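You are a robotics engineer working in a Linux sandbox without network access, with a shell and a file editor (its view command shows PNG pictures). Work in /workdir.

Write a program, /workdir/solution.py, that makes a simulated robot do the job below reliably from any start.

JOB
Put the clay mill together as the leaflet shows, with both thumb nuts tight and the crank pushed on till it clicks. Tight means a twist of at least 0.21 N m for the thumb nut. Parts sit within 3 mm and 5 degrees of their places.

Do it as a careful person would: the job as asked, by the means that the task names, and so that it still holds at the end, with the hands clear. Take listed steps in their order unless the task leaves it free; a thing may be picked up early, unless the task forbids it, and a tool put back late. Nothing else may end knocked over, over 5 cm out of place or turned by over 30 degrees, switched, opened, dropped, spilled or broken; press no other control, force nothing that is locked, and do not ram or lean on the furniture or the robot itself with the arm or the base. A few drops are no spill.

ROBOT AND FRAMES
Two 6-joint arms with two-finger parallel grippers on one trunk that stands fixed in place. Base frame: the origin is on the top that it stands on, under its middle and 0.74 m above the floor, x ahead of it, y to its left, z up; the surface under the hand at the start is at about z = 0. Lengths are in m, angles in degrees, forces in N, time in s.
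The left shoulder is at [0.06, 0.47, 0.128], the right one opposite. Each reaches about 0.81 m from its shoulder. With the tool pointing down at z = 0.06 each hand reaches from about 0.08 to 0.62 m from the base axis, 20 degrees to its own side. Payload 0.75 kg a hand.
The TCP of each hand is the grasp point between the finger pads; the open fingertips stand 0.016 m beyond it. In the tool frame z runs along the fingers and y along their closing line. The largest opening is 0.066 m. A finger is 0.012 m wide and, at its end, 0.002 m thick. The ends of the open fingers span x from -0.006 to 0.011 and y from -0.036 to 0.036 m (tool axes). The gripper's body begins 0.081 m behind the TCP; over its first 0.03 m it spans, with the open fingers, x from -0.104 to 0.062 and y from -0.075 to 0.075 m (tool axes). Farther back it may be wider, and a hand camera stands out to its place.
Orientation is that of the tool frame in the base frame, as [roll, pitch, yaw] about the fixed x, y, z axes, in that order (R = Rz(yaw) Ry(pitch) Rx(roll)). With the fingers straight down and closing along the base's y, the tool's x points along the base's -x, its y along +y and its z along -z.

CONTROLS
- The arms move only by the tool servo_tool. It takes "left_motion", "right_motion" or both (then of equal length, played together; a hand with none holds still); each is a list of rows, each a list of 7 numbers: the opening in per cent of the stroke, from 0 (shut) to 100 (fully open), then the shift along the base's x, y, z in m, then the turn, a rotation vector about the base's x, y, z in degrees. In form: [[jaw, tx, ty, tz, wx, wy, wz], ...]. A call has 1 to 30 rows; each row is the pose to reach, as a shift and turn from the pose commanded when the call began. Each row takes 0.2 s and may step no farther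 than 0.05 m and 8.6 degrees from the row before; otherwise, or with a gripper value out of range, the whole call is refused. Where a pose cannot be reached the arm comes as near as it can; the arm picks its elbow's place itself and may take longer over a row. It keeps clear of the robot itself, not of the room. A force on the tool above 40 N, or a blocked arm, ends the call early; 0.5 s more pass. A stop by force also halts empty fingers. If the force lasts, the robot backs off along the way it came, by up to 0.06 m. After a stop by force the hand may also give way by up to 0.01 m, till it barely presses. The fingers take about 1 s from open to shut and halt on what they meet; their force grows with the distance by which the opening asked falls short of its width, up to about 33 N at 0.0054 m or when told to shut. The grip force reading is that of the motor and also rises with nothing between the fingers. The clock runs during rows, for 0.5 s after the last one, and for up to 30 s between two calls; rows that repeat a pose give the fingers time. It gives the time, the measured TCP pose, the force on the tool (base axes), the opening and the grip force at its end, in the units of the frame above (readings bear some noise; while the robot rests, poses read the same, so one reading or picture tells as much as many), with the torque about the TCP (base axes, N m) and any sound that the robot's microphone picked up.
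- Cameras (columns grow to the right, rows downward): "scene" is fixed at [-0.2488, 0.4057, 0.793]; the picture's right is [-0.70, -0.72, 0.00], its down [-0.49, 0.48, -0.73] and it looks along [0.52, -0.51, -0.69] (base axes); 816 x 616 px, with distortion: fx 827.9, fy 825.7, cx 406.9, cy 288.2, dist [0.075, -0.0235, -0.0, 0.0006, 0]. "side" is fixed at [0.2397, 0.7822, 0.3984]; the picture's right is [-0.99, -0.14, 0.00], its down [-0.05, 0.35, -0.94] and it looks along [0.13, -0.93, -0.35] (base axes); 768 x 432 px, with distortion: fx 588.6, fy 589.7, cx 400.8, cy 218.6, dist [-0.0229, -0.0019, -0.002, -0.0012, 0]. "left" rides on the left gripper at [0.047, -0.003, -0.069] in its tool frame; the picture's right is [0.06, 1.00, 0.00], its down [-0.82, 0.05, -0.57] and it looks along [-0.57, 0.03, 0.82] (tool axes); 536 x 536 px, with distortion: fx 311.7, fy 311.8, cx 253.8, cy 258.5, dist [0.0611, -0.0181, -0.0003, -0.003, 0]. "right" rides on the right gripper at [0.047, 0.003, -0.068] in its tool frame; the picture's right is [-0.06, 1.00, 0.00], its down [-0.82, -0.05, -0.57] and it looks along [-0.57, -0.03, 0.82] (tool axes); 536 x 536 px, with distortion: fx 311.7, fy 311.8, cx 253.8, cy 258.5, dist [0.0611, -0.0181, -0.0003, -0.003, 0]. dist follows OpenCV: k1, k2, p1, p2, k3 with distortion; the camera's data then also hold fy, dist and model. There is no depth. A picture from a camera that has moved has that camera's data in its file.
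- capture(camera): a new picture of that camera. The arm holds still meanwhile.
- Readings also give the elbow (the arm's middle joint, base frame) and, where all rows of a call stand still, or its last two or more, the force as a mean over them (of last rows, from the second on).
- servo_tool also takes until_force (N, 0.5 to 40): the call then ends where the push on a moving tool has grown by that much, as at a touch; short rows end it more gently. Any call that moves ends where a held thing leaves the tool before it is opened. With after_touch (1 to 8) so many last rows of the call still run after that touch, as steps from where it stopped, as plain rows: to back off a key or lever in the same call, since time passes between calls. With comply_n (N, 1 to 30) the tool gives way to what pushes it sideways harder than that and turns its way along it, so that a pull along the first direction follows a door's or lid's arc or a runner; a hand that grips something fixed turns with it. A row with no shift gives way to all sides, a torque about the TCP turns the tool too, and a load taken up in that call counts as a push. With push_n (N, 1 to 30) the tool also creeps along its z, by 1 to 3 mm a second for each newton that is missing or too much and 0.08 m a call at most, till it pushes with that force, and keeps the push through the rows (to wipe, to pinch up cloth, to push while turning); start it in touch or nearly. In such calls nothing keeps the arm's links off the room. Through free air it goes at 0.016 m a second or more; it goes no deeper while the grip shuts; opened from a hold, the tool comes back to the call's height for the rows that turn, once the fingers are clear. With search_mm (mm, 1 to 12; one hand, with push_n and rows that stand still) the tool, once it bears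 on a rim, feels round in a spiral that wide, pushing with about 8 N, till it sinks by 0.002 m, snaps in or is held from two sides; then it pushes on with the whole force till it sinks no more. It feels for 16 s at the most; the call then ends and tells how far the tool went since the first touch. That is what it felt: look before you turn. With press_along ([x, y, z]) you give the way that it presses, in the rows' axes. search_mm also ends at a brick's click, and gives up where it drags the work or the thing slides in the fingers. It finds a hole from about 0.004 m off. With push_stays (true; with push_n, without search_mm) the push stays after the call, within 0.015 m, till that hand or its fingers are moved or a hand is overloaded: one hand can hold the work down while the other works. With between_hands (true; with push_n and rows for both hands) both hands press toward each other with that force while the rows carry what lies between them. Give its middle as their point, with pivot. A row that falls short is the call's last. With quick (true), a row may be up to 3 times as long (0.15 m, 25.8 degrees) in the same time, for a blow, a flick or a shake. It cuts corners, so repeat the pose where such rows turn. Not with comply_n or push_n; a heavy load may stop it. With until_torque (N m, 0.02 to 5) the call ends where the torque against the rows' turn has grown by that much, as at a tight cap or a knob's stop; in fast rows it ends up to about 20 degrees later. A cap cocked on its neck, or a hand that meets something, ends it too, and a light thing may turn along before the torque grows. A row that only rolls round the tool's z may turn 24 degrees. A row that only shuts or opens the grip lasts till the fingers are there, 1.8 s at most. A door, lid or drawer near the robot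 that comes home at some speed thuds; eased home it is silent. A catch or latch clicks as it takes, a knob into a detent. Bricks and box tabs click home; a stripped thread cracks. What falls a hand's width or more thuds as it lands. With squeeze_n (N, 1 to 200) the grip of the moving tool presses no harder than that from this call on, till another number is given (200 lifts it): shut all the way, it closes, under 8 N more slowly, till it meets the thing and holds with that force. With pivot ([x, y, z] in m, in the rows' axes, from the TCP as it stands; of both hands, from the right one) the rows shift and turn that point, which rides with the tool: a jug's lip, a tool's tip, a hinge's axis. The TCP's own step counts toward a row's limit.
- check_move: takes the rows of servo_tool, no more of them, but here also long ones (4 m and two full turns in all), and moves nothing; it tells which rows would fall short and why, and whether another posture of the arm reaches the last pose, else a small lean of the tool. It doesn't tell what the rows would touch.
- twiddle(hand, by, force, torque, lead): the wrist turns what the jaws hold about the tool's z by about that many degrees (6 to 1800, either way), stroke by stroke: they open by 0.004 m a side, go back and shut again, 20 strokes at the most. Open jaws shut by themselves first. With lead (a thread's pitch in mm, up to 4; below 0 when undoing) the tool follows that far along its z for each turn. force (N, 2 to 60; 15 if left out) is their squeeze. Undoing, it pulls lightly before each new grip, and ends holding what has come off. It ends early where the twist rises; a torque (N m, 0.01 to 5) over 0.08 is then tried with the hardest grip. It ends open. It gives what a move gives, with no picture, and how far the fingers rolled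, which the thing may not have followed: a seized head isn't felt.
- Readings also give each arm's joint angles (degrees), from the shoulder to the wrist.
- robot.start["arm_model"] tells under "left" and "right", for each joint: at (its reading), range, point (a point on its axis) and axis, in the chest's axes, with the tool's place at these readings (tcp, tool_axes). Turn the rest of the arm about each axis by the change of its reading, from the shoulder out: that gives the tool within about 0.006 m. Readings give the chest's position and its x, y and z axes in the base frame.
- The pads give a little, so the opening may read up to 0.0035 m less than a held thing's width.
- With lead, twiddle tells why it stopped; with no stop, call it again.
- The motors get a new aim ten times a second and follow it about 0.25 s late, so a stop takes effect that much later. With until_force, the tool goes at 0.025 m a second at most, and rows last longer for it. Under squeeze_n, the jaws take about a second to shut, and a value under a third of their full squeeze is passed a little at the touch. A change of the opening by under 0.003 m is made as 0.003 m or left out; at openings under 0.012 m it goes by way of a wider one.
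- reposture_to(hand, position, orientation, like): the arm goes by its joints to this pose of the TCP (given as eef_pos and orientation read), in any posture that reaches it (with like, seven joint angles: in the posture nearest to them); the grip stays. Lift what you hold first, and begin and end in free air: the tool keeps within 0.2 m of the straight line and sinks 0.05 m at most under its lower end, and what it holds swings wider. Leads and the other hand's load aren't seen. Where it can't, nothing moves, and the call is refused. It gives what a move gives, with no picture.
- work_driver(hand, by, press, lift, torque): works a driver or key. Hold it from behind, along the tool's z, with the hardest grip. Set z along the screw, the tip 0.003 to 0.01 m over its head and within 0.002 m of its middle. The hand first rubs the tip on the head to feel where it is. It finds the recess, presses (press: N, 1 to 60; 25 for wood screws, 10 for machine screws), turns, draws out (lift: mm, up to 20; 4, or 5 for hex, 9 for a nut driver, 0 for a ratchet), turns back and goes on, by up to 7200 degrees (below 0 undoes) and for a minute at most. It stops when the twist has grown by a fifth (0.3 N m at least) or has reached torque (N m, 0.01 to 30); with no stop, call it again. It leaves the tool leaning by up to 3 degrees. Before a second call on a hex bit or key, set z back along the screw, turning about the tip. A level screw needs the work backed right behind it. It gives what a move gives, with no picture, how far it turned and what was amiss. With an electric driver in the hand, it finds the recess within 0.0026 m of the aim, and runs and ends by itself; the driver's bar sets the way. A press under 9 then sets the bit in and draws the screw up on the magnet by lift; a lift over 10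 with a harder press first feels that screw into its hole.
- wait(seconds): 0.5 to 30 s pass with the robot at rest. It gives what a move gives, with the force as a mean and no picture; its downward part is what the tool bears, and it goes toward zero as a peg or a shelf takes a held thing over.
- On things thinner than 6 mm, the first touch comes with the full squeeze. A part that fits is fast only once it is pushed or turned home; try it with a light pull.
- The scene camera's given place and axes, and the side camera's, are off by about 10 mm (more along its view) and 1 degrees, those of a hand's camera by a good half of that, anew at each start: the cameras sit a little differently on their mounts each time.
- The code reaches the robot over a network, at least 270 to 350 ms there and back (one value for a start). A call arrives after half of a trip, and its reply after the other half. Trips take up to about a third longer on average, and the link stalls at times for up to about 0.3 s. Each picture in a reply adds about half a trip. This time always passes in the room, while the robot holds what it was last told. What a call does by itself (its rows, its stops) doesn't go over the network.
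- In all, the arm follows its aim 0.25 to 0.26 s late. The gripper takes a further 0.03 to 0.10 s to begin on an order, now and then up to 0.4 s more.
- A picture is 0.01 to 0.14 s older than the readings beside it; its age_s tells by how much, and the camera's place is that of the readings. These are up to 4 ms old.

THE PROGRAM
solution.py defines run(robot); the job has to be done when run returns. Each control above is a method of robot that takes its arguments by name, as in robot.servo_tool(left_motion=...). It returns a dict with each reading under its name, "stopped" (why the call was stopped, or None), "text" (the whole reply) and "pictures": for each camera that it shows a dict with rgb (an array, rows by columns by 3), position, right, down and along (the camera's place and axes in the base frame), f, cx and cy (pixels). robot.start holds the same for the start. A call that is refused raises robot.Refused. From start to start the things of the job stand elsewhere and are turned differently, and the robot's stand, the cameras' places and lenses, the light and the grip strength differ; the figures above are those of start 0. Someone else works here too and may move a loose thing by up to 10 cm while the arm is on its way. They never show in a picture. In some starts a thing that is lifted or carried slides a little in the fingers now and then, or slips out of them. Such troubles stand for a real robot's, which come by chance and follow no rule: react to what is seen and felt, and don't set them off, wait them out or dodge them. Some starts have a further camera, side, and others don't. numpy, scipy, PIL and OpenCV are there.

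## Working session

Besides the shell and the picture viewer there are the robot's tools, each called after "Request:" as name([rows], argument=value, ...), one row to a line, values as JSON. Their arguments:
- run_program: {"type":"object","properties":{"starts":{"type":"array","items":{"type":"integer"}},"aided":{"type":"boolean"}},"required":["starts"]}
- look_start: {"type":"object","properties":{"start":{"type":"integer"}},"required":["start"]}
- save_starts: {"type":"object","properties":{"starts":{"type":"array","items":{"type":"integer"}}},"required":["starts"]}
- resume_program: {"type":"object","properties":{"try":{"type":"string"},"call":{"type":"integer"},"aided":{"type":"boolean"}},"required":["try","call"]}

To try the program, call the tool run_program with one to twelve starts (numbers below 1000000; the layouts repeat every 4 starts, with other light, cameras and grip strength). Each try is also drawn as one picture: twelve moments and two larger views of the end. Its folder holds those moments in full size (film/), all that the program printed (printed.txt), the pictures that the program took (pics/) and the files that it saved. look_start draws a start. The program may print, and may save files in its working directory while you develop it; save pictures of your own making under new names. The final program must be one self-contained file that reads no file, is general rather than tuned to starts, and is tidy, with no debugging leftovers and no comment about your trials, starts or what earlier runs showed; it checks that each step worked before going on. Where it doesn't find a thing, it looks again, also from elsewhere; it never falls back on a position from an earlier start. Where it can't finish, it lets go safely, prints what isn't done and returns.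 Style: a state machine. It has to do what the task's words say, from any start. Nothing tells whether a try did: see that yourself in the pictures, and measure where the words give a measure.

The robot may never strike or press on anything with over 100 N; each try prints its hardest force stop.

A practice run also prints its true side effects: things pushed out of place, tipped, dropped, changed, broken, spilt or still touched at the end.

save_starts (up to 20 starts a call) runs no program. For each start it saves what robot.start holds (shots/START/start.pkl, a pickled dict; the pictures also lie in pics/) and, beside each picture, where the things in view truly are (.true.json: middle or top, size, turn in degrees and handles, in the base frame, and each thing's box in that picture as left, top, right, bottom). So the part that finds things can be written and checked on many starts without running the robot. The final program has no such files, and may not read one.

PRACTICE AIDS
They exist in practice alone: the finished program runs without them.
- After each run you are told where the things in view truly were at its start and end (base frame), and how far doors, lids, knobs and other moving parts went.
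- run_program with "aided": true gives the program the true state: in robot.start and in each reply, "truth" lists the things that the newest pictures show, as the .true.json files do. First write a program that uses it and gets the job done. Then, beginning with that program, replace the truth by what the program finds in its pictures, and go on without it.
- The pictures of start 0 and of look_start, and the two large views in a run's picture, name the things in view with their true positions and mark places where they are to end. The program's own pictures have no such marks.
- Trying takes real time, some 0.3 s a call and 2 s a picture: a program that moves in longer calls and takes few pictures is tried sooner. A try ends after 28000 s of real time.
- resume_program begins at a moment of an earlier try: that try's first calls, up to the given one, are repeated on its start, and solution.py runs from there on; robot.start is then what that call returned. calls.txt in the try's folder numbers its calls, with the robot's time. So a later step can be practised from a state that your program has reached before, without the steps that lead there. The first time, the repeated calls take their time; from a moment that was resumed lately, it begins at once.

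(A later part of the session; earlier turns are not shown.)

```bash
cd /workdir && cat src/g_plan.py src/b_models.py
```

```text
# ---------------------------------------------------------------------------
# The bench: what stands where, and which hand takes which part how
# ---------------------------------------------------------------------------

HOVER, FINGER_GAP, TIGHT_GAP = 55.0, 8.0, 4.0
TABLE_GRID = np.array([(x, y, 0) for x in range(60, 570, 10) for y in range(-560, 570, 10)], float)
ROBOT_FEET = [(block_shape((-70, -70, 0), (70, 70, 60)), shift(60, y)) for y in (-470, 470)]
ROBOT_FEET += [(block_shape((-55, -55, 0), (55, 55, 60)), HERE), (block_shape((-35, -35, 0), (35, 35, 700)), HERE)]
ROLLER_REST = block_shape((-30, -56, -REST_HEIGHT), (30, 56, 2))


class Move:
    """One part taken by one hand, for a seat or for another place on the table."""

    def __init__(self, hand, part, symmetry, hold, gap, ease):
        self.hand, self.part, self.symmetry, self.hold, self.gap, self.ease = hand, part, symmetry, hold, gap, ease
        self.seat, self.spots, self.carried = None, [], False

    @property
    def origin(self):
        return self.part.place @ self.symmetry

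    @property
    def tool(self):
        return self.origin @ self.hold.tool


class Bench:
    """What is known of the table and the things on it."""

    def __init__(self, hands, frame):
        self.hands, self.frame = hands, frame
        self.loose, self.fitted, self.lost, self.doubted, self.rests = [], [], [], [], []
        self.bare = np.zeros(len(TABLE_GRID), bool)
        self.failures = Counter()

    def assembly(self, frame=None):
        frame = self.frame if frame is None else frame
        return [(FRAME, frame)] + [(seat.kind.shape, frame @ seat.place) for seat in self.fitted]

    def things(self, without=None):
        return self.assembly() + [(part.kind.shape, part.place) for part in self.loose if part is not without]

    def obstacles(self, without=None):
        """All there is to keep clear of; a part that was lost from sight may still lie where it was."""
        lost = [(part.kind.shape, part.place) for part in self.lost]
        return self.things(without) + lost + ROBOT_FEET + [(ROLLER_REST, place) for place in self.rests]

    def missing(self):
        """How many parts of each kind are neither fitted nor known to lie somewhere."""
        return Counter(seat.kind for seat in LEAFLET) - Counter(thing.kind for thing in self.loose + self.fitted)

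    def on_plate(self, point):
        return bool(np.all(np.abs(apply(inverse(self.frame), point)[:2]) < PLATE[:2]))

    def spot(self, picture, fallen):
        """What the picture shows of the missing parts; fallen ones may lie any way up, and on the frame's plate."""
        self.note_bare(picture)
        for kind in self.missing():
            for floor in (0, PLATE[2]) if fallen else (0,):
                for lying in kind.lyings if fallen else kind.lyings[:1]:
                    for part in spot_parts(picture, kind, shift(z=floor) @ lying, self.things()):
                        if self.on_plate(part.middle) == bool(floor):
                            yield part

    def likeliest(self, sightings, least):
        """The sightings that are best taken for the missing parts; those that proved false before count less."""
        def doubts(part):
            return sum(other.kind is part.kind and length(other.middle - part.middle) < 25 for other in self.doubted)

        weighed = [Part(part.kind, part.place, part.score * 0.6 ** doubts(part), part.eye) for part in sightings]
        return pick_out([part for part in weighed if part.score > least], self.things() + ROBOT_FEET, self.missing())

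    def note_bare(self, picture):
        near = np.flatnonzero(picture.inside(TABLE_GRID) & (np.linalg.norm(TABLE_GRID - picture.camera[:3, 3], axis=1) < 550))
        if len(near):
            wood = np.where(picture.finger_mask(), np.float32(0), picture.paint("wood"))
            self.bare[near] |= sample(wood, picture.project(TABLE_GRID[near])[None])[0] > 0.5

    def take_up(self, part):
        self.loose.remove(part)
        if part.kind.rolls and abs(part.place[2, 3] - REST_HEIGHT) < 3:
            self.rests.append(part.place)
        else:
            self.bare |= np.linalg.norm(TABLE_GRID[:, :2] - part.middle[:2], axis=1) < part.kind.shape.reach + 10

    def lay_down(self, part):
        self.loose.append(part)
        self.rests = [place for place in self.rests if length(place[:3, 3] - part.place[:3, 3]) > 10]

    def ease(self, hand, tool, width, obstacles, gap=FINGER_GAP):
        """How well the hand can come down to this pose on the table: the higher the better, None if it can't."""
        if tool[2, 2] > -0.62:
            return None
        way = [tool @ shift(z=-back) for back in (0, 20, HOVER)]
        points, palm = hand_points(width + 2 * gap), apply(tool, PALM_SKIN)
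        if apply(tool, points)[:, 2].min() < 0.5 or palm[:, 2].min() < 8:
            return None
        if not all(hand.reaches(step, 3) for step in way + [shift(z=HOVER) @ tool]):
            return None
        room = min(clearance(apply(step, points), obstacles, 16) for step in way)
        if room < gap / 2:
            return None
        joints = hand.joints(tool)
        from_shoulder = np.linalg.norm(palm[palm[:, 2] < 135, :2] - hand.shoulder[:2], axis=1).min(initial=999)
        return (room - 25 * (1 + tool[2, 2]) - 0.03 * abs(joints[5]) - 0.15 * max(0, 65 - joints[2])
                - 0.3 * max(0, palm[:, 0].max() - 540) - 0.3 * max(0, 130 - from_shoulder))

    def fetches(self, hand, parts, holds, gap):
        """All ways for the hand to take one of the parts, with this gap between it and each open finger."""
        moves = []
        for part in parts:
            others = self.obstacles(part)
            for hold in holds:
                for symmetry in part.kind.symmetries:
                    ease = self.ease(hand, part.place @ symmetry @ hold.tool, hold.width, others, gap)
                    if ease is not None:
                        moves.append(Move(hand, part, symmetry, hold, gap, ease - 6 * self.failures[hand, hold, id(symmetry)]))
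        return moves

    def fitters(self, seat):
        """The hands and holds that reach the seat, with how much the elbow has to spare; the best first."""
        found = []
        for way in seat.ways_in():
            for hand in self.hands:
                for hold in seat.kind.holds:
                    tools = [self.frame @ place @ hold.tool for place in (way.place, shift(*way.gate) @ way.place)]
                    if tools[0][2, 2] < 0 and all(hand.reaches(tool, 4) for tool in tools) and hand.reaches(shift(z=12) @ tools[1]):
                        joints = hand.joints(tools[1])
                        found.append((hand, hold, way, 0.3 * min(joints[2], 80) - 0.03 * abs(joints[5])))
        return sorted(found, key=lambda entry: -entry[3])

    def stretch_for(self, seat):
        """The elbows stay well bent, unless the seat is out of reach that way."""
        for bend in ELBOW_BENDS:
            for hand in self.hands:
                hand.least_bend = bend
            if self.fitters(seat):
                return

    def direct_moves(self, seat, parts, gap):
        moves = []
        for hand, hold, way, spare in self.fitters(seat):
            for move in self.fetches(hand, parts, [hold], gap):
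                move.seat, move.ease = way, move.ease + spare
                moves.append(move)
        return sorted(moves, key=lambda move: -move.ease)

    def free_spots(self, hands, part):
        """Bare places on the table that all these hands reach, the roomiest and handiest first."""
        kind, obstacles, spots = part.kind, self.obstacles(part), []
        for x, y, _ in TABLE_GRID[(TABLE_GRID[:, :2] % 20 == 0).all(1) & (TABLE_GRID[:, 0] < 470)]:
            above = shift(x, y, 90) @ DOWN
            elbows = [hand.joints(above)[2] for hand in hands]
            under = np.hypot(TABLE_GRID[:, 0] - x, TABLE_GRID[:, 1] - y) < kind.shape.reach + 12
            if min(elbows) > 34 and max(elbows) < 125 and self.bare[under].mean() > 0.95:
                room = clearance(np.array([(x, y, 6.0)]), obstacles, kind.shape.reach + 60) - kind.shape.reach
                if room > 12:
                    detour = length(part.middle[:2] - (x, y)) + length(self.frame[:2, 3] - (x, y))
                    spots.append((0.3 * room + 0.5 * min(*elbows, 70) - 0.02 * detour, x, y))
        return [shift(x, y) for _, x, y in sorted(spots, reverse=True)[:40]]

    def set_downs(self, move, lying, fitter=None, fitting=None):
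        """Places where the hand can put a part so held; from there the fitter, if any, can take it with its hold."""
        hand, hold, kind = move.hand, move.hold, move.part.kind
        obstacles, found = self.obstacles(move.part), []
        middle = apply(lying, kind.shape.middle)
        for spot in self.free_spots({hand, fitter or hand}, move.part):
            for yaw in range(0, 360, 30):
                place = spot @ spin(z=yaw) @ shift(-middle[0], -middle[1]) @ lying
                putting = self.ease(hand, place @ hold.tool, hold.width, obstacles)
                if putting is not None:
                    takings = [self.ease(fitter, place @ symmetry @ fitting.tool, fitting.width, obstacles)
                               for symmetry in kind.symmetries[::1 + len(kind.symmetries) // 12]] if fitter else [putting]
                    taking = max((ease for ease in takings if ease is not None), default=None)
                    if taking is not None:
                        turning = abs(hand.joints(place @ hold.tool)[5] - hand.joints(move.tool)[5])
                        found.append((min(putting, taking) + 0.2 * (putting + taking) - 0.01 * turning, place))
            if len(found) > 40:
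                break
        return [place for _, place in sorted(found, key=lambda entry: -entry[0])]

    def table_moves(self, seat, parts, gap):
        """Moves that bring a part to where, and how, a hand can take it for its seat, or else a step toward that."""
        kind = seat.kind
        for lying in [kind.upright] + kind.halfway + kind.lyings[-1:]:
            holds = [hold for hold in kind.holds + kind.spare if (lying @ hold.tool)[2, 2] < -0.62]
            takers = [(hand, hold) for hand, hold, _, _ in self.fitters(seat) if (lying @ hold.tool)[2, 2] < -0.9]
            chosen = [part for part in parts if takers or part.place[2, 2] < 0.5]
            moves = [move for hand in self.hands for move in self.fetches(hand, chosen, holds, gap)]
            tried = set()
            for move in sorted(moves, key=lambda move: -move.ease - 4 * (move.hold in kind.holds)):
                if len(tried) < 12 and (move.hand, move.hold, move.part) not in tried:
                    tried.add((move.hand, move.hold, move.part))
                    move.spots = next(filter(None, (self.set_downs(move, lying, *taker) for taker in takers or [()])), [])
                    if move.spots:
                        yield move

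    def moves(self, seat):
        """The moves that serve the seat, the best first."""
        self.stretch_for(seat)
        parts = [part for part in self.loose if part.kind is seat.kind]
        for gap in (FINGER_GAP, TIGHT_GAP):
            yield from self.direct_moves(seat, parts, gap)[:10]
            yield from self.table_moves(seat, parts, gap)


# ---------------------------------------------------------------------------
# The mill's parts and the hand. In the frame's axes x leads from the feed side
# through the rollers, y along them away from the crank, z up from the table.
# ---------------------------------------------------------------------------

PLATE = np.array([64.7, 94.9, 12.1])
TOWER_Y, POST_X, POST_TOP, SILL = 82.0, 22.0, 142.9, 50.0
STUD_TOP, PIN_TOP = 164.0, 153.6
PEG_X, PEG_Y, PEG_TOP, PEG_PIN_TOP = -47.0, 42.0, 84.3, 93.1
DRIVE_Z, TOP_Z, SHAFT_END = 72.0, 110.0, -119.0
FINGERTIP = np.array([3.5, 0.0, 16.0])
WIDEST = 65.9


def frame_shape():
    shape = Shape()
    shape.box(PLATE * (-1, -1, 0), PLATE, "teal", 2.5)
    for side in (1, -1):
        y = side * TOWER_Y
        shape.block((-30.9, y - 7.8, 12), (30.9, y + 7.8, SILL), "teal", 1.0)
        for end, top in ((-1, STUD_TOP), (1, PIN_TOP)):
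            x = end * POST_X
            shape.arc(shift(end * 52, y, 14.6), 4.5, "steel", 1)
            shape.box((x - 8.9, y - 7.8, SILL), (x + 8.9, y + 7.8, POST_TOP), "teal", 1.0, foot=False)
            shape.rod(shift(x, y), 3.9, POST_TOP, top, "steel", (False, True), 1.0)
            for face in (1, -1):
                corner = (x + end * 8.9, y + face * 7.8)
                shape.edge((*corner, 12), (*corner, SILL), (end, 0, 0), (0, face, 0), "teal", 1.0)
        for face in (1, -1):
            shape.edge((-13, y + face * 7.8, SILL), (13, y + face * 7.8, SILL), (0, 0, 1), (0, face, 0), "teal", 1.0)
        shape.rod(shift(PEG_X, side * PEG_Y), 8.8, 12, PEG_TOP, "teal", (False, True), 0.7)
        shape.rod(shift(PEG_X, side * PEG_Y), 3.0, PEG_TOP, PEG_PIN_TOP, "steel", (False, True), 0.6)
    return shape.finish()


def bearing_shape(paint, height, groove_below, groove_above):
    """An H seen from above: a web between the posts and four flanges beside them."""
    shape = Shape()
    long, wide, web, slot, groove = 17.9, 13.5, 12.6, 8.5, 5.3
    faces = ((0, -1, groove * groove_below), (height, 1, groove * groove_above))
    shape.block((-web, -wide, faces[0][2]), (web, wide, height - faces[1][2]), paint)
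    for end in (1, -1):
        shape.block((end * groove if groove_below or groove_above else 0, -wide, 0), (end * web, wide, height), paint)
        for z, up, radius in faces:
            shape.edge((end * web, -slot, z), (end * web, slot, z), (0, 0, up), (end, 0, 0), paint)
            if radius:
                shape.edge((end * radius, -wide, z), (end * radius, wide, z), (0, 0, up), (-end, 0, 0), paint)
            elif end > 0:
                shape.block((-web, -wide, z), (web, wide, z - up * 8), paint)
        for side in (1, -1):
            x, outer, inner = end * long, side * wide, side * slot
            shape.block((end * 11, inner, 0), (x, outer, height), paint)
            shape.edge((x, outer, 0), (x, outer, height), (end, 0, 0), (0, side, 0), paint)
            shape.edge((x, inner, 0), (x, inner, height), (end, 0, 0), (0, -side, 0), paint)
            for z, up, radius in faces:
                shape.edge((end * radius, outer, z), (x, outer, z), (0, 0, up), (0, side, 0), paint)
                shape.edge((x, inner, z), (x, outer, z), (0, 0, up), (end, 0, 0), paint)
                shape.edge((end * web, inner, z), (x, inner, z), (0, 0, up), (0, -side, 0), paint)
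    for side in (1, -1):
        for (z, up, radius), span in zip(faces, ((180, 360), (0, 180))):
            if radius:
                shape.arc(shift(0, side * wide, z) @ ALONG_Y, radius, paint, side, span, hollow=True)
    return shape.finish()


def bar_shape():
    shape = Shape()
    shape.box((-34, -11, 0), (34, 11, 12), "steel", 0.3)
    for end in (1, -1):
        for z, cap in ((0, -1), (12, 1)):
            shape.arc(shift(end * POST_X, 0, z), 4.2, "steel", cap, hollow=True)
    return shape.finish()


def nut_shape():
    shape = Shape()
    shape.rod(HERE, 14, 0, 14, "black", rounding=1.0)
    for z, cap in ((0, -1), (14, 1)):
        shape.arc(shift(z=z), 4.2, "black", cap, hollow=True)
    return shape.finish()


def roller_shape(paint, driven):
    shape = Shape()
    shape.rod(ALONG_Y, 18, -67, 67, paint, rounding=1.2)
    shape.rod(ALONG_Y, 4.9, 67, 96.8, "steel", (False, True), 0.6)
    shape.rod(ALONG_Y, 4.9, -104 if driven else -96.8, -67, "steel", (True, False), 0.6)
    if driven:
        shape.rod(ALONG_Y, 3.7, SHAFT_END, -104, "steel", (True, False), 0.8)
    return shape.finish()


def guide_shape():
    """Its thin edges mirror the table, so it shows as a sheet: its upper face."""
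    shape = Shape()
    shape.hull([(x * half, y, z) for x in (1, -1) for y in (60, -60) for half, z in ((21, 0), (26.6, 3))], "steel")
    for side in (1, -1):
        shape.box((-26.8, side * 60, 0), (26.8, side * 63, 18), "steel", foot=False)
        shape.arc(shift(0, side * PEG_Y, 3), 3.5, "steel", 1, hollow=True)
        shape.edge((side * 26.6, -60, 3), (side * 26.6, 60, 3), (0, 0, 1), (0.3 * side, 0, -1), "steel")
    return shape.finish()


def crank_shape():
    """The origin is the mouth of the hub's hole; the arm leads along x, the handle along -y."""
    shape = Shape()
    shape.rod(ALONG_Y, 10, -16, 0, "black", (False, True), 0.5)
    shape.arc(ALONG_Y, 4.0, "black", 1, hollow=True)
    shape.rod(shift(46) @ ALONG_Y, 9.7, -62.3, -24, "red", (True, False), 5.0)
    shape.block((0, -24, -9.8), (46, -16, 9.8), "red", 1.0)
    for x, span in ((0, (90, 270)), (46, (-90, 90))):
        shape.rod(shift(x) @ ALONG_Y, 9.8, -24, -16, "red", (False, False), 1.0)
        for y, face in ((-24, -1), (-16, 1)):
            shape.arc(shift(x, y) @ ALONG_Y, 9.8, "red", face, span, rounding=1.0)
    for y, face in ((-24, -1), (-16, 1)):
        for up in (1, -1):
            shape.edge((0, y, up * 9.8), (46, y, up * 9.8), (0, face, 0), (0, 0, up), "red", 1.0)
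    return shape.finish()


def finger_shape(side):
    """One finger of the shut hand, in tool axes."""
    shape = Shape()
    far_tip, near_tip = np.array([-1.7, 0, 16.0]), np.array([8.65, 0, 16.0])
    far_root, near_back = np.array([-23.6, side * 6.0, -44]), np.array([15.9, side * 15.7, -20])
    shape.edge(far_tip, near_tip, (0, -side, 0), (-0.5, 0, 1), "finger")
    shape.edge(far_tip + 0.05 * (far_root - far_tip), far_root, (0, -side, 0), (-1, side, 0), "finger")
    shape.edge(near_tip + 0.05 * (near_back - near_tip), near_back, (1, -side, 0), (-1, side, 0), "finger")
    blade = [(-15, 16, -20), (15.9, 3, -20), (18, 23, -36), (-26, 27, -50), (-26, 6.5, -50), (21, 6, -50), (21, 27, -50)]
    shape.hull([far_tip, near_tip, *(np.array(blade) * (1, side, 1))], "finger")
    shape.rod(shift(19.5, 0, -41.5) @ ALONG_Y, 10, *sorted((side * 5.5, side * 27)), "finger", (False, False))
    shape.block((-24, side * 6, -70), (22, side * 27, -50), "finger")
    shape.rows = [row for row in shape.rows if row[-1] != FLANK]
    return shape.finish()


def block_shape(low, high):
    shape = Shape()
    shape.block(low, high, "black")
    return shape.finish()


def skin(low, high, step):
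    """Points all over a box's faces."""
    axes = [np.linspace(a, b, 2 + int(abs(b - a) / step)) for a, b in zip(low, high)]
    points = np.stack(np.meshgrid(*axes), -1).reshape(-1, 3)
    return points[((points == low) | (points == high)).any(1)]


def finger_skin():
    sections = [(16, -1.7, 8.7, 0, 1.5), (-20, -15, 16, 3, 16), (-34, -20, 27, 5, 24), (-46, -27, 30, 6, 27), (-68, -22, 22, 6, 27)]
    table = np.array(sections[::-1], float)
    rings = []
    for z in np.linspace(16, -68, 22):
        x0, x1, y0, y1 = [np.interp(z, table[:, 0], table[:, k]) for k in range(1, 5)]
        rings += [(x, y, z) for x in np.linspace(x0, x1, 2 + int((x1 - x0) / 6)) for y in (y0, (y0 + y1) / 2, y1)]
    return np.array(rings)


FRAME = frame_shape()
FINGERS = {side: finger_shape(side) for side in (1, -1)}
FINGER_SKIN = finger_skin()
PALM_SKIN = np.vstack([skin((-21, -75, -92), (21, 75, -69), 7), skin((21, -8, -94), (62, 8, -73), 7),
                       skin((-104, -22, -150), (-50, 22, -104), 11), skin((-32, -30, -190), (32, 30, -92), 16)])


def hand_points(opening):
    """Points all over the hand, in tool axes."""
    finger = FINGER_SKIN + (0, opening / 2, 0)
    return np.vstack([finger, finger * (1, -1, 1), PALM_SKIN])


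def fingers_at(tool, opening):
    return [(FINGERS[side], tool @ shift(y=side * opening / 2)) for side in FINGERS]
```

```bash
cd /workdir && cat src/c_vision.py
```

```text
# ---------------------------------------------------------------------------
# Pictures, and fitting a shape's pose to what they show
# ---------------------------------------------------------------------------

def ramp(values, zero, one):
    return np.clip((values - zero) / (one - zero), 0, 1)


def camera_of(shot):
    axes = Rotation.from_matrix(np.array([shot["right"], shot["down"], shot["along"]], float).T)
    return pose(np.array(shot["position"]) * 1000, axes.as_matrix())


def colour_logs(rgb):
    """Redness, blueness and lightness of each pixel, as logarithms."""
    logs = np.log(cv2.GaussianBlur(rgb.astype(np.float32), (0, 0), 0.9) + 8)
    return np.dstack([logs[..., 0] - logs[..., 1], logs[..., 2] - logs[..., 1], logs[..., 1]])


def table_colour(shots):
    """The commonest warm colour in the pictures' near halves: it sets the white balance."""
    logs = np.vstack([colour_logs(shot["rgb"])[:int(shot["cy"]) - 40:3, ::3].reshape(-1, 3) for shot in shots])
    logs = logs[(logs[:, 2] > 4.1) & (logs[:, 0] - logs[:, 1] > 0.2)]
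    colour = np.median(logs, 0)
    for _ in range(3):
        colour = np.median(logs[np.linalg.norm(logs[:, :2] - colour[:2], axis=1) < 0.12], 0)
    return colour.astype(np.float32)


def table_tones(logs):
    """The table's own colour all over a picture, as sun, lamps and shade tint it."""
    small = cv2.resize(logs, None, fx=0.25, fy=0.25, interpolation=cv2.INTER_AREA)
    red, blue, light = cv2.split(small)
    weight = wooden = (ramp(np.abs(blue - red - 0.2 * light), 0.16, 0.1) * ramp(np.abs(red + blue), 0.25, 0.15)
                       * ramp(light, -1.0, -0.7) * ramp(light + 2 * np.maximum(blue - red, 0), 0.85, 0.7))
    for _ in range(4):
        tones = cv2.GaussianBlur(small * weight[..., None], (0, 0), 7) / (cv2.GaussianBlur(weight, (0, 0), 7)[..., None] + 0.01)
        red, blue, light = cv2.split(small - tones)
        weight = wooden * np.exp(-((blue - red) / 0.09) ** 2 - ((blue + red) / 0.12) ** 2 - (light / 0.35) ** 2)
    return cv2.resize(tones, logs.shape[1::-1])


class Picture:
    """A hand camera's picture, with the camera's pose and what stands in front of it."""

    def __init__(self, shot, wood, camera, fingers):
        self.rgb = cv2.GaussianBlur(shot["rgb"].astype(np.float32), (0, 0), 0.6)
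        self.logs = colour_logs(shot["rgb"]) - wood
        self.contrasts = self.logs - table_tones(self.logs)
        self.size = np.array(self.rgb.shape[1::-1])
        self.focal = np.array([shot["f"], shot.get("fy", shot["f"])])
        self.centre = np.array([shot["cx"], shot["cy"]])
        self.bend = np.array(shot.get("dist", np.zeros(5)), float)
        self.camera, self.fingers = camera, fingers
        self.maps = {}

    def in_axes(self, frame):
        """The same picture, with all poses told in this frame's axes."""
        moved, back = copy.copy(self), inverse(frame)
        moved.camera, moved.fingers = back @ self.camera, [(shape, back @ place) for shape, place in self.fingers]
        return moved

    def project(self, points):
        seen = apply(inverse(self.camera), points)
        flat = seen[:, :2] / np.maximum(seen[:, 2:], 1)
        square = np.minimum(np.sum(flat * flat, 1, keepdims=True), 2.0)
        k1, k2, p1, p2, _ = self.bend
        u, v = np.clip(flat[:, :1], -1.5, 1.5), np.clip(flat[:, 1:], -1.5, 1.5)
        skew = np.c_[2 * p1 * u * v + p2 * (square + 2 * u * u), p1 * (square + 2 * v * v) + 2 * p2 * u * v]
        return (flat * (1 + k1 * square + k2 * square ** 2) + skew) * self.focal + self.centre

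    def rays(self, pixels):
        flat = (np.reshape(pixels, (-1, 1, 2)) - self.centre) / self.focal
        flat = cv2.undistortPoints(flat, np.eye(3), self.bend).reshape(-1, 2)
        return unit(np.c_[flat, np.ones(len(flat))] @ self.camera[:3, :3].T)

    def at_height(self, pixels, height):
        """Where the pixels' rays meet a level plane."""
        rays, eye = self.rays(pixels), self.camera[:3, 3]
        return eye + rays * ((height - eye[2]) / np.minimum(rays[:, 2:], -0.02))

    def inside(self, points, border=5):
        pixels = self.project(points)
        ahead = apply(inverse(self.camera), points)[:, 2] > 15
        return ahead & (pixels > border).all(1) & (pixels < self.size - 1 - border).all(1)

    def hidden(self, points, blockers):
        """Which points lie behind the fingers or the other shapes."""
        hidden = np.zeros(len(points), bool)
        for things, grown in ((self.fingers, 1.0), (blockers, 0.5)):
            for shape, place in things:
                back = inverse(place)
                hidden |= shape.hides(apply(back, self.camera[:3, 3]), apply(back, points), grown)
        return hidden

    def finger_mask(self):
        if "mask" not in self.maps:
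            grid = np.stack(np.meshgrid(*[np.arange(3.5, side + 4, 8) for side in self.size]), -1)
            far = self.camera[:3, 3] + 400 * self.rays(grid)
            coarse = self.hidden(far, ()).reshape(grid.shape[:2]).astype(np.float32)
            self.maps["mask"] = cv2.resize(coarse, None, fx=8, fy=8)[:self.size[1], :self.size[0]] > 0.3
        return self.maps["mask"]

    def paint(self, name):
        """How much each pixel looks like this paint, from 0 to 1."""
        if name not in self.maps:
            self.maps[name] = paint_map(name, self.rgb, self.logs, self.contrasts).astype(np.float32)
        return self.maps[name]


def paint_map(name, rgb, logs, contrasts):
    """Colours are told relative to the table's, so the light and the camera's cast drop out."""
    red, blue, light = cv2.split(logs)
    if name == "teal":
        return ramp(red, -0.27, -0.42)
    if name == "red":
        return ramp(red, 0.15, 0.4) * ramp(red + 1.5 * blue, 0.15, 0.35)
    if name == "wood":
        return ramp(np.hypot(red, blue), 0.16, 0.1) * ramp(light, -1.1, -0.9)
    if name == "finger":
        return ramp(light, -0.4, -0.8)
    cool = blue - red - 0.15 * np.maximum(light, -0.4) - 0.3 * np.maximum(light - 0.15, 0)
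    if name in ("orange", "brass"):
        hue = ramp(red + 0.3 * blue + 0.6 * np.maximum(light - 0.1, 0), -0.02, 0.06)
        if name == "orange":
            glare = ramp(rgb[..., 0], 247, 253) * ramp(blue, -0.03, -0.07) * ramp(rgb[..., 0] - rgb[..., 1], 22, 32)
            return np.maximum(ramp(cool, -0.07, -0.17) * hue * ramp(red + 1.5 * blue, 0.3, 0.1), 0.8 * glare)
        glare = ramp(rgb[..., 1], 215, 235) * ramp(rgb[..., 1] - rgb[..., 2], 22, 40) * ramp(rgb[..., 0] - rgb[..., 1], 24, 14)
        return np.maximum(ramp(blue, -0.08, -0.22) * (1 - hue * ramp(red + 0.1 * blue, -0.12, -0.04)), 0.8 * glare)
    grey = ramp(cool, 0.05, 0.14) * ramp(red, -0.4, -0.29)
    if name == "black":
        return np.maximum(grey * ramp(light, 0.05, -0.2), ramp(light, -0.8, -1.1) * ramp(np.hypot(red, blue), 0.4, 0.25))
    paler = contrasts[..., 1] - contrasts[..., 0] + 0.5 * np.maximum(contrasts[..., 2] - 0.1, 0)
    pale = np.maximum(ramp(cool, 0.1, 0.18), ramp(paler, 0.05, 0.13))
    return pale * ramp(red + 0.3 * np.maximum(light, 0), -0.4, -0.29) * ramp(light, -0.8, -0.5)


def silhouette(picture, shape, place, paints, corner, size):
    """A mask of the shape's bodies of these paints, in a window of the picture."""
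    mask = np.zeros((size[1], size[0]), np.uint8)
    hulls = [hull for hull in shape.hulls if hull.paint in paints]
    pixels = picture.project(apply(place, np.vstack([hull.corners for hull in hulls]))) - corner
    pixels = np.round(np.clip(pixels, -2000, 2000) * 8).astype(np.int32)
    for part in np.split(pixels, np.cumsum([len(hull.corners) for hull in hulls])[:-1]):
        cv2.fillConvexPoly(mask, cv2.convexHull(part), 1, shift=3)
    return mask


def sample(image, pixels):
    return cv2.remap(image, pixels.astype(np.float32), None, cv2.INTER_LINEAR, borderMode=cv2.BORDER_REPLICATE)


class Edges:
    """The pieces of a shape's edges that a picture ought to show."""

    def __init__(self, picture, shape, place, blockers, spacing=3.0):
        eye = apply(inverse(place), picture.camera[:3, 3])
        index, points, across, contour = shape.outline(eye)
        world = apply(place, points)
        pixels = picture.project(world)
        along = (picture.project(world + 0.2 * shape.along[index] @ place[:3, :3].T) - pixels) * 5
        keep = np.flatnonzero(shape.rank[index] * spacing < np.linalg.norm(along, axis=1) * shape.span[index])
        keep = keep[~shape.hides(eye, points[keep])]
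        self.possible = max(1, len(keep))
        keep = keep[picture.inside(world[keep])]
        keep = keep[~picture.hidden(world[keep], blockers)]
        self.points, self.pixels, self.paint = points[keep], pixels[keep], shape.paint[index[keep]]
        self.along = unit(along[keep])
        self.normal = np.c_[-self.along[:, 1], self.along[:, 0]]
        outward = picture.project(world[keep] + 0.2 * across[keep] @ place[:3, :3].T) - self.pixels
        self.normal[np.sum(outward * self.normal, 1) < 0] *= -1
        beside = self.points + across[keep] * np.linalg.norm(self.points - eye, axis=1, keepdims=True) / 130
        self.outer = contour[keep] & ~shape.hides(eye, eye + 6 * (beside - eye))

    def match(self, picture, reach):
        """For each piece: how far along its normal the likeliest edge lies, and how much it counts."""
        steps = np.arange(-reach - 3, reach + 3.01, 0.5)
        line = self.pixels[:, None] + steps[None, :, None] * self.normal[:, None]
        profile = sum(sample(picture.rgb, line + k * self.along[:, None]) for k in (-1.3, 0, 1.3)) / 3
        tint = np.zeros(line.shape[:2], np.float32)
        for paint in np.unique(self.paint):
            tint[self.paint == paint] = sample(picture.paint(PAINTS[paint]), line[self.paint == paint])
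        slope = profile[:, 7:-5] - profile[:, 5:-7]
        mean = slope.mean(2, keepdims=True)
        strength = np.sqrt(mean[..., 0] ** 2 + 6 * np.mean((slope - mean) ** 2, 2))
        contrast = strength / np.sqrt(profile[:, 6:-6].mean(2) + 20)
        within, beyond = np.maximum(tint[:, 1:-11], tint[:, 3:-9]), tint[:, 11:-1]
        fitting = np.where(self.outer[:, None], 0.1 + 0.25 * within + 0.65 * np.clip(within - beyond, 0, 1),
                           0.15 + 0.45 * np.maximum(within, beyond))
        worth = ramp(contrast, 0.12, 0.6) * fitting
        steps = steps[6:-6]
        peak = np.zeros(strength.shape, bool)
        peak[:, 1:-1] = (strength[:, 1:-1] >= strength[:, 2:]) & (strength[:, 1:-1] > strength[:, :-2])
        score = peak * worth * (1 + 0.15 * np.minimum(contrast, 3)) * np.exp(-0.5 * (steps / (0.6 * reach)) ** 2)
        rows, best = np.arange(len(score)), np.clip(score.argmax(1), 1, len(steps) - 2)
        before, top, after = (strength[rows, best + k] for k in (-1, 0, 1))
        offset = steps[best] + np.clip(0.25 * (before - after) / np.minimum(before - 2 * top + after, -1e-6), -0.5, 0.5)
        return offset, worth[rows, best] * peak[rows, best]

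    def jacobian(self, picture, place, pivot):
        """How far each piece moves along its normal as the shape shifts, and turns about the pivot."""
        world = apply(place, self.points)
        pull = np.stack([np.sum((picture.project(world + 0.01 * axis) - self.pixels) * self.normal, 1)
                         for axis in np.eye(3)], 1) * 100
        return np.c_[pull, np.radians(np.cross(world - pivot, pull))]


class Fit:
    """A fitted pose, how much of the outline in view was found, and how much of the outline is in view."""

    def __init__(self, place, support=0.0, shown=0.0):
        self.place, self.support, self.shown = place, support, shown


def refine(pictures, shape, start, spread, blockers=(), reaches=(8, 5, 3, 3), expected=None):
    """Draws the pose onto the pictures' edges; it is expected within the spread (6 numbers)."""
    place, expected = start, start if expected is None else expected
    prior = np.diag(1 / np.array(spread, float) ** 2)
    for reach in reaches:
        views = [(picture, Edges(picture, shape, place, blockers)) for picture in pictures]
        views = [(picture, edges) for picture, edges in views if len(edges.points) >= 8]
        if not views:
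            return Fit(start)
        offset, worth = np.hstack([edges.match(picture, reach) for picture, edges in views])
        jacobian = np.vstack([edges.jacobian(picture, place, place[:3, 3]) for picture, edges in views])
        step, drift = np.zeros(6), difference(expected, place)
        for tolerance in (0.5 * reach, 0.3 * reach, 0.2 * reach):
            weight = worth / (1 + ((offset - jacobian @ step) / tolerance) ** 2) ** 2
            information = jacobian.T @ (jacobian * weight[:, None])
            step = np.linalg.solve(information + prior, jacobian.T @ (weight * offset) + prior @ drift)
        place = nudged(place, step)
    found = np.minimum(worth / 0.6, 1) * ramp(np.abs(offset - jacobian @ step), 1.6, 0.7)
    share = np.where(np.hstack([edges.outer for _, edges in views]), 1.0, 0.3)
    return Fit(place, float(found @ share / share.sum()), max(len(edges.points) / edges.possible for _, edges in views))


def seek(picture, shape, start, spread, blockers=(), reaches=(8, 5, 3, 3), axes=HERE):
    """Like refine, with the spread along these axes; where the outline fits badly it starts anew from poses round about."""
    back = inverse(axes)
    picture, start, blockers = picture.in_axes(axes), back @ start, [(other, back @ place) for other, place in blockers]
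    best = refine([picture], shape, start, spread, blockers, reaches)
    steps = [size * spread[k] * np.eye(6)[k] for k in range(6) if spread[k] >= 1.5 for size in (-2.4, -1.2, 1.2, 2.4)]

    def merit(fit):
        return fit.support * min(1, fit.shown / max(best.shown, 0.01))

    while best.support < 0.8:
        other = max((refine([picture], shape, nudged(best.place, step), spread, blockers, reaches, start) for step in steps), key=merit)
        if merit(other) < best.support + 0.05:
            break
        best = other
    return Fit(axes @ best.place, best.support, best.shown)


def best_shift(picture, shape, place, paints, tint, reach):
    """Slides the silhouette over a paint map: how well it covers the paint at best, and the pose there."""
    pixels = picture.project(apply(place, shape.corners))
    low, high = np.floor(pixels.min(0)).astype(int) - 8, np.ceil(pixels.max(0)).astype(int) + 8
    low, high = np.maximum(low, -60), np.minimum(high, picture.size + 60)
    if (high - low < 20).any():
        return -1.0, place
    mask = silhouette(picture, shape, place, paints, low, high - low)
    if mask.sum() < 20:
        return -1.0, place
    ring = cv2.dilate(mask, np.ones((13, 13), np.uint8)) - cv2.dilate(mask, np.ones((3, 3), np.uint8))
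    kernel = (mask / mask.sum() - 0.8 * ring / max(1, ring.sum())).astype(np.float32)
    window = cv2.warpAffine(tint, np.c_[np.eye(2), reach - low], tuple(int(n) for n in high - low + 2 * reach),
                            flags=cv2.INTER_NEAREST, borderValue=0.3)
    _, score, _, spot = cv2.minMaxLoc(cv2.matchTemplate(window, kernel, cv2.TM_CCORR))
    middle = apply(place, [shape.middle])
    moved = picture.at_height(picture.project(middle) + spot - reach, middle[0, 2]) - middle
    return score, shift(*moved[0]) @ place


def stands_free(picture, shape, place):
    """How much of what shows round a shape is table or frame, as it is round a part but not round a picture or a toy."""
    mask = silhouette(picture, shape, place, PAINTS, np.zeros(2), picture.size)
    ring = cv2.dilate(mask, np.ones((21, 21), np.uint8)) > cv2.dilate(mask, np.ones((7, 7), np.uint8))
    ring &= ~picture.finger_mask()
    return float(np.maximum(picture.paint("wood"), picture.paint("teal"))[ring].mean()) if ring.any() else 0.0


def paint_cover(picture, paints):
    """The paints' map, undecided where the fingers cover the view."""
    key = tuple(paints)
    if key not in picture.maps:
        picture.maps[key] = np.where(picture.finger_mask(), np.float32(0.3), np.max([picture.paint(paint) for paint in paints], 0))
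    return picture.maps[key]


def seeds_of(picture, tint, height, least, stride):
    """Places on a level plane where patches of paint of at least this area (mm2) show."""
    solid = cv2.morphologyEx((tint > 0.5).astype(np.uint8), cv2.MORPH_OPEN, np.ones((3, 3), np.uint8))
    count, labels = cv2.connectedComponents(solid)
    rows, columns = (2 * axis for axis in np.nonzero(solid[::2, ::2]))
    if not len(rows):
        return []
    points = picture.at_height(np.c_[columns, rows].astype(float), height)
    areas = (2 * np.linalg.norm(points - picture.camera[:3, 3], axis=1) / picture.focal[0]) ** 2
    cells = np.c_[labels[rows, columns], np.zeros((len(rows), 2))]
    for label in range(1, count):
        mine = cells[:, 0] == label
        if mine.any():
            low, extent = points[mine, :2].min(0), np.ptp(points[mine, :2], axis=0) + 1e-6
            cells[mine, 1:] = np.floor((points[mine, :2] - low) / extent * np.ceil(extent / stride))
    _, groups = np.unique(cells, axis=0, return_inverse=True)
    groups = groups.ravel()
    return [points[groups == k].mean(0) for k in np.flatnonzero(np.bincount(groups, areas) > least)]


def match_lying(picture, shape, lying, paints, tint, seed, period, reach):
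    """The best few poses of a shape that lies like this near the seed, turned any way about the vertical."""
    middle = apply(lying, shape.middle)
    found = []
    for yaw in np.arange(0, period, 15.0):
        place = shift(seed[0], seed[1]) @ spin(z=yaw) @ shift(-middle[0], -middle[1]) @ lying
        found.append(best_shift(picture, shape, place, paints, tint, reach))
    found.sort(key=lambda match: -match[0])
    return [best_shift(picture, shape, place, paints, tint, 8) for _, place in found[:3]]
```

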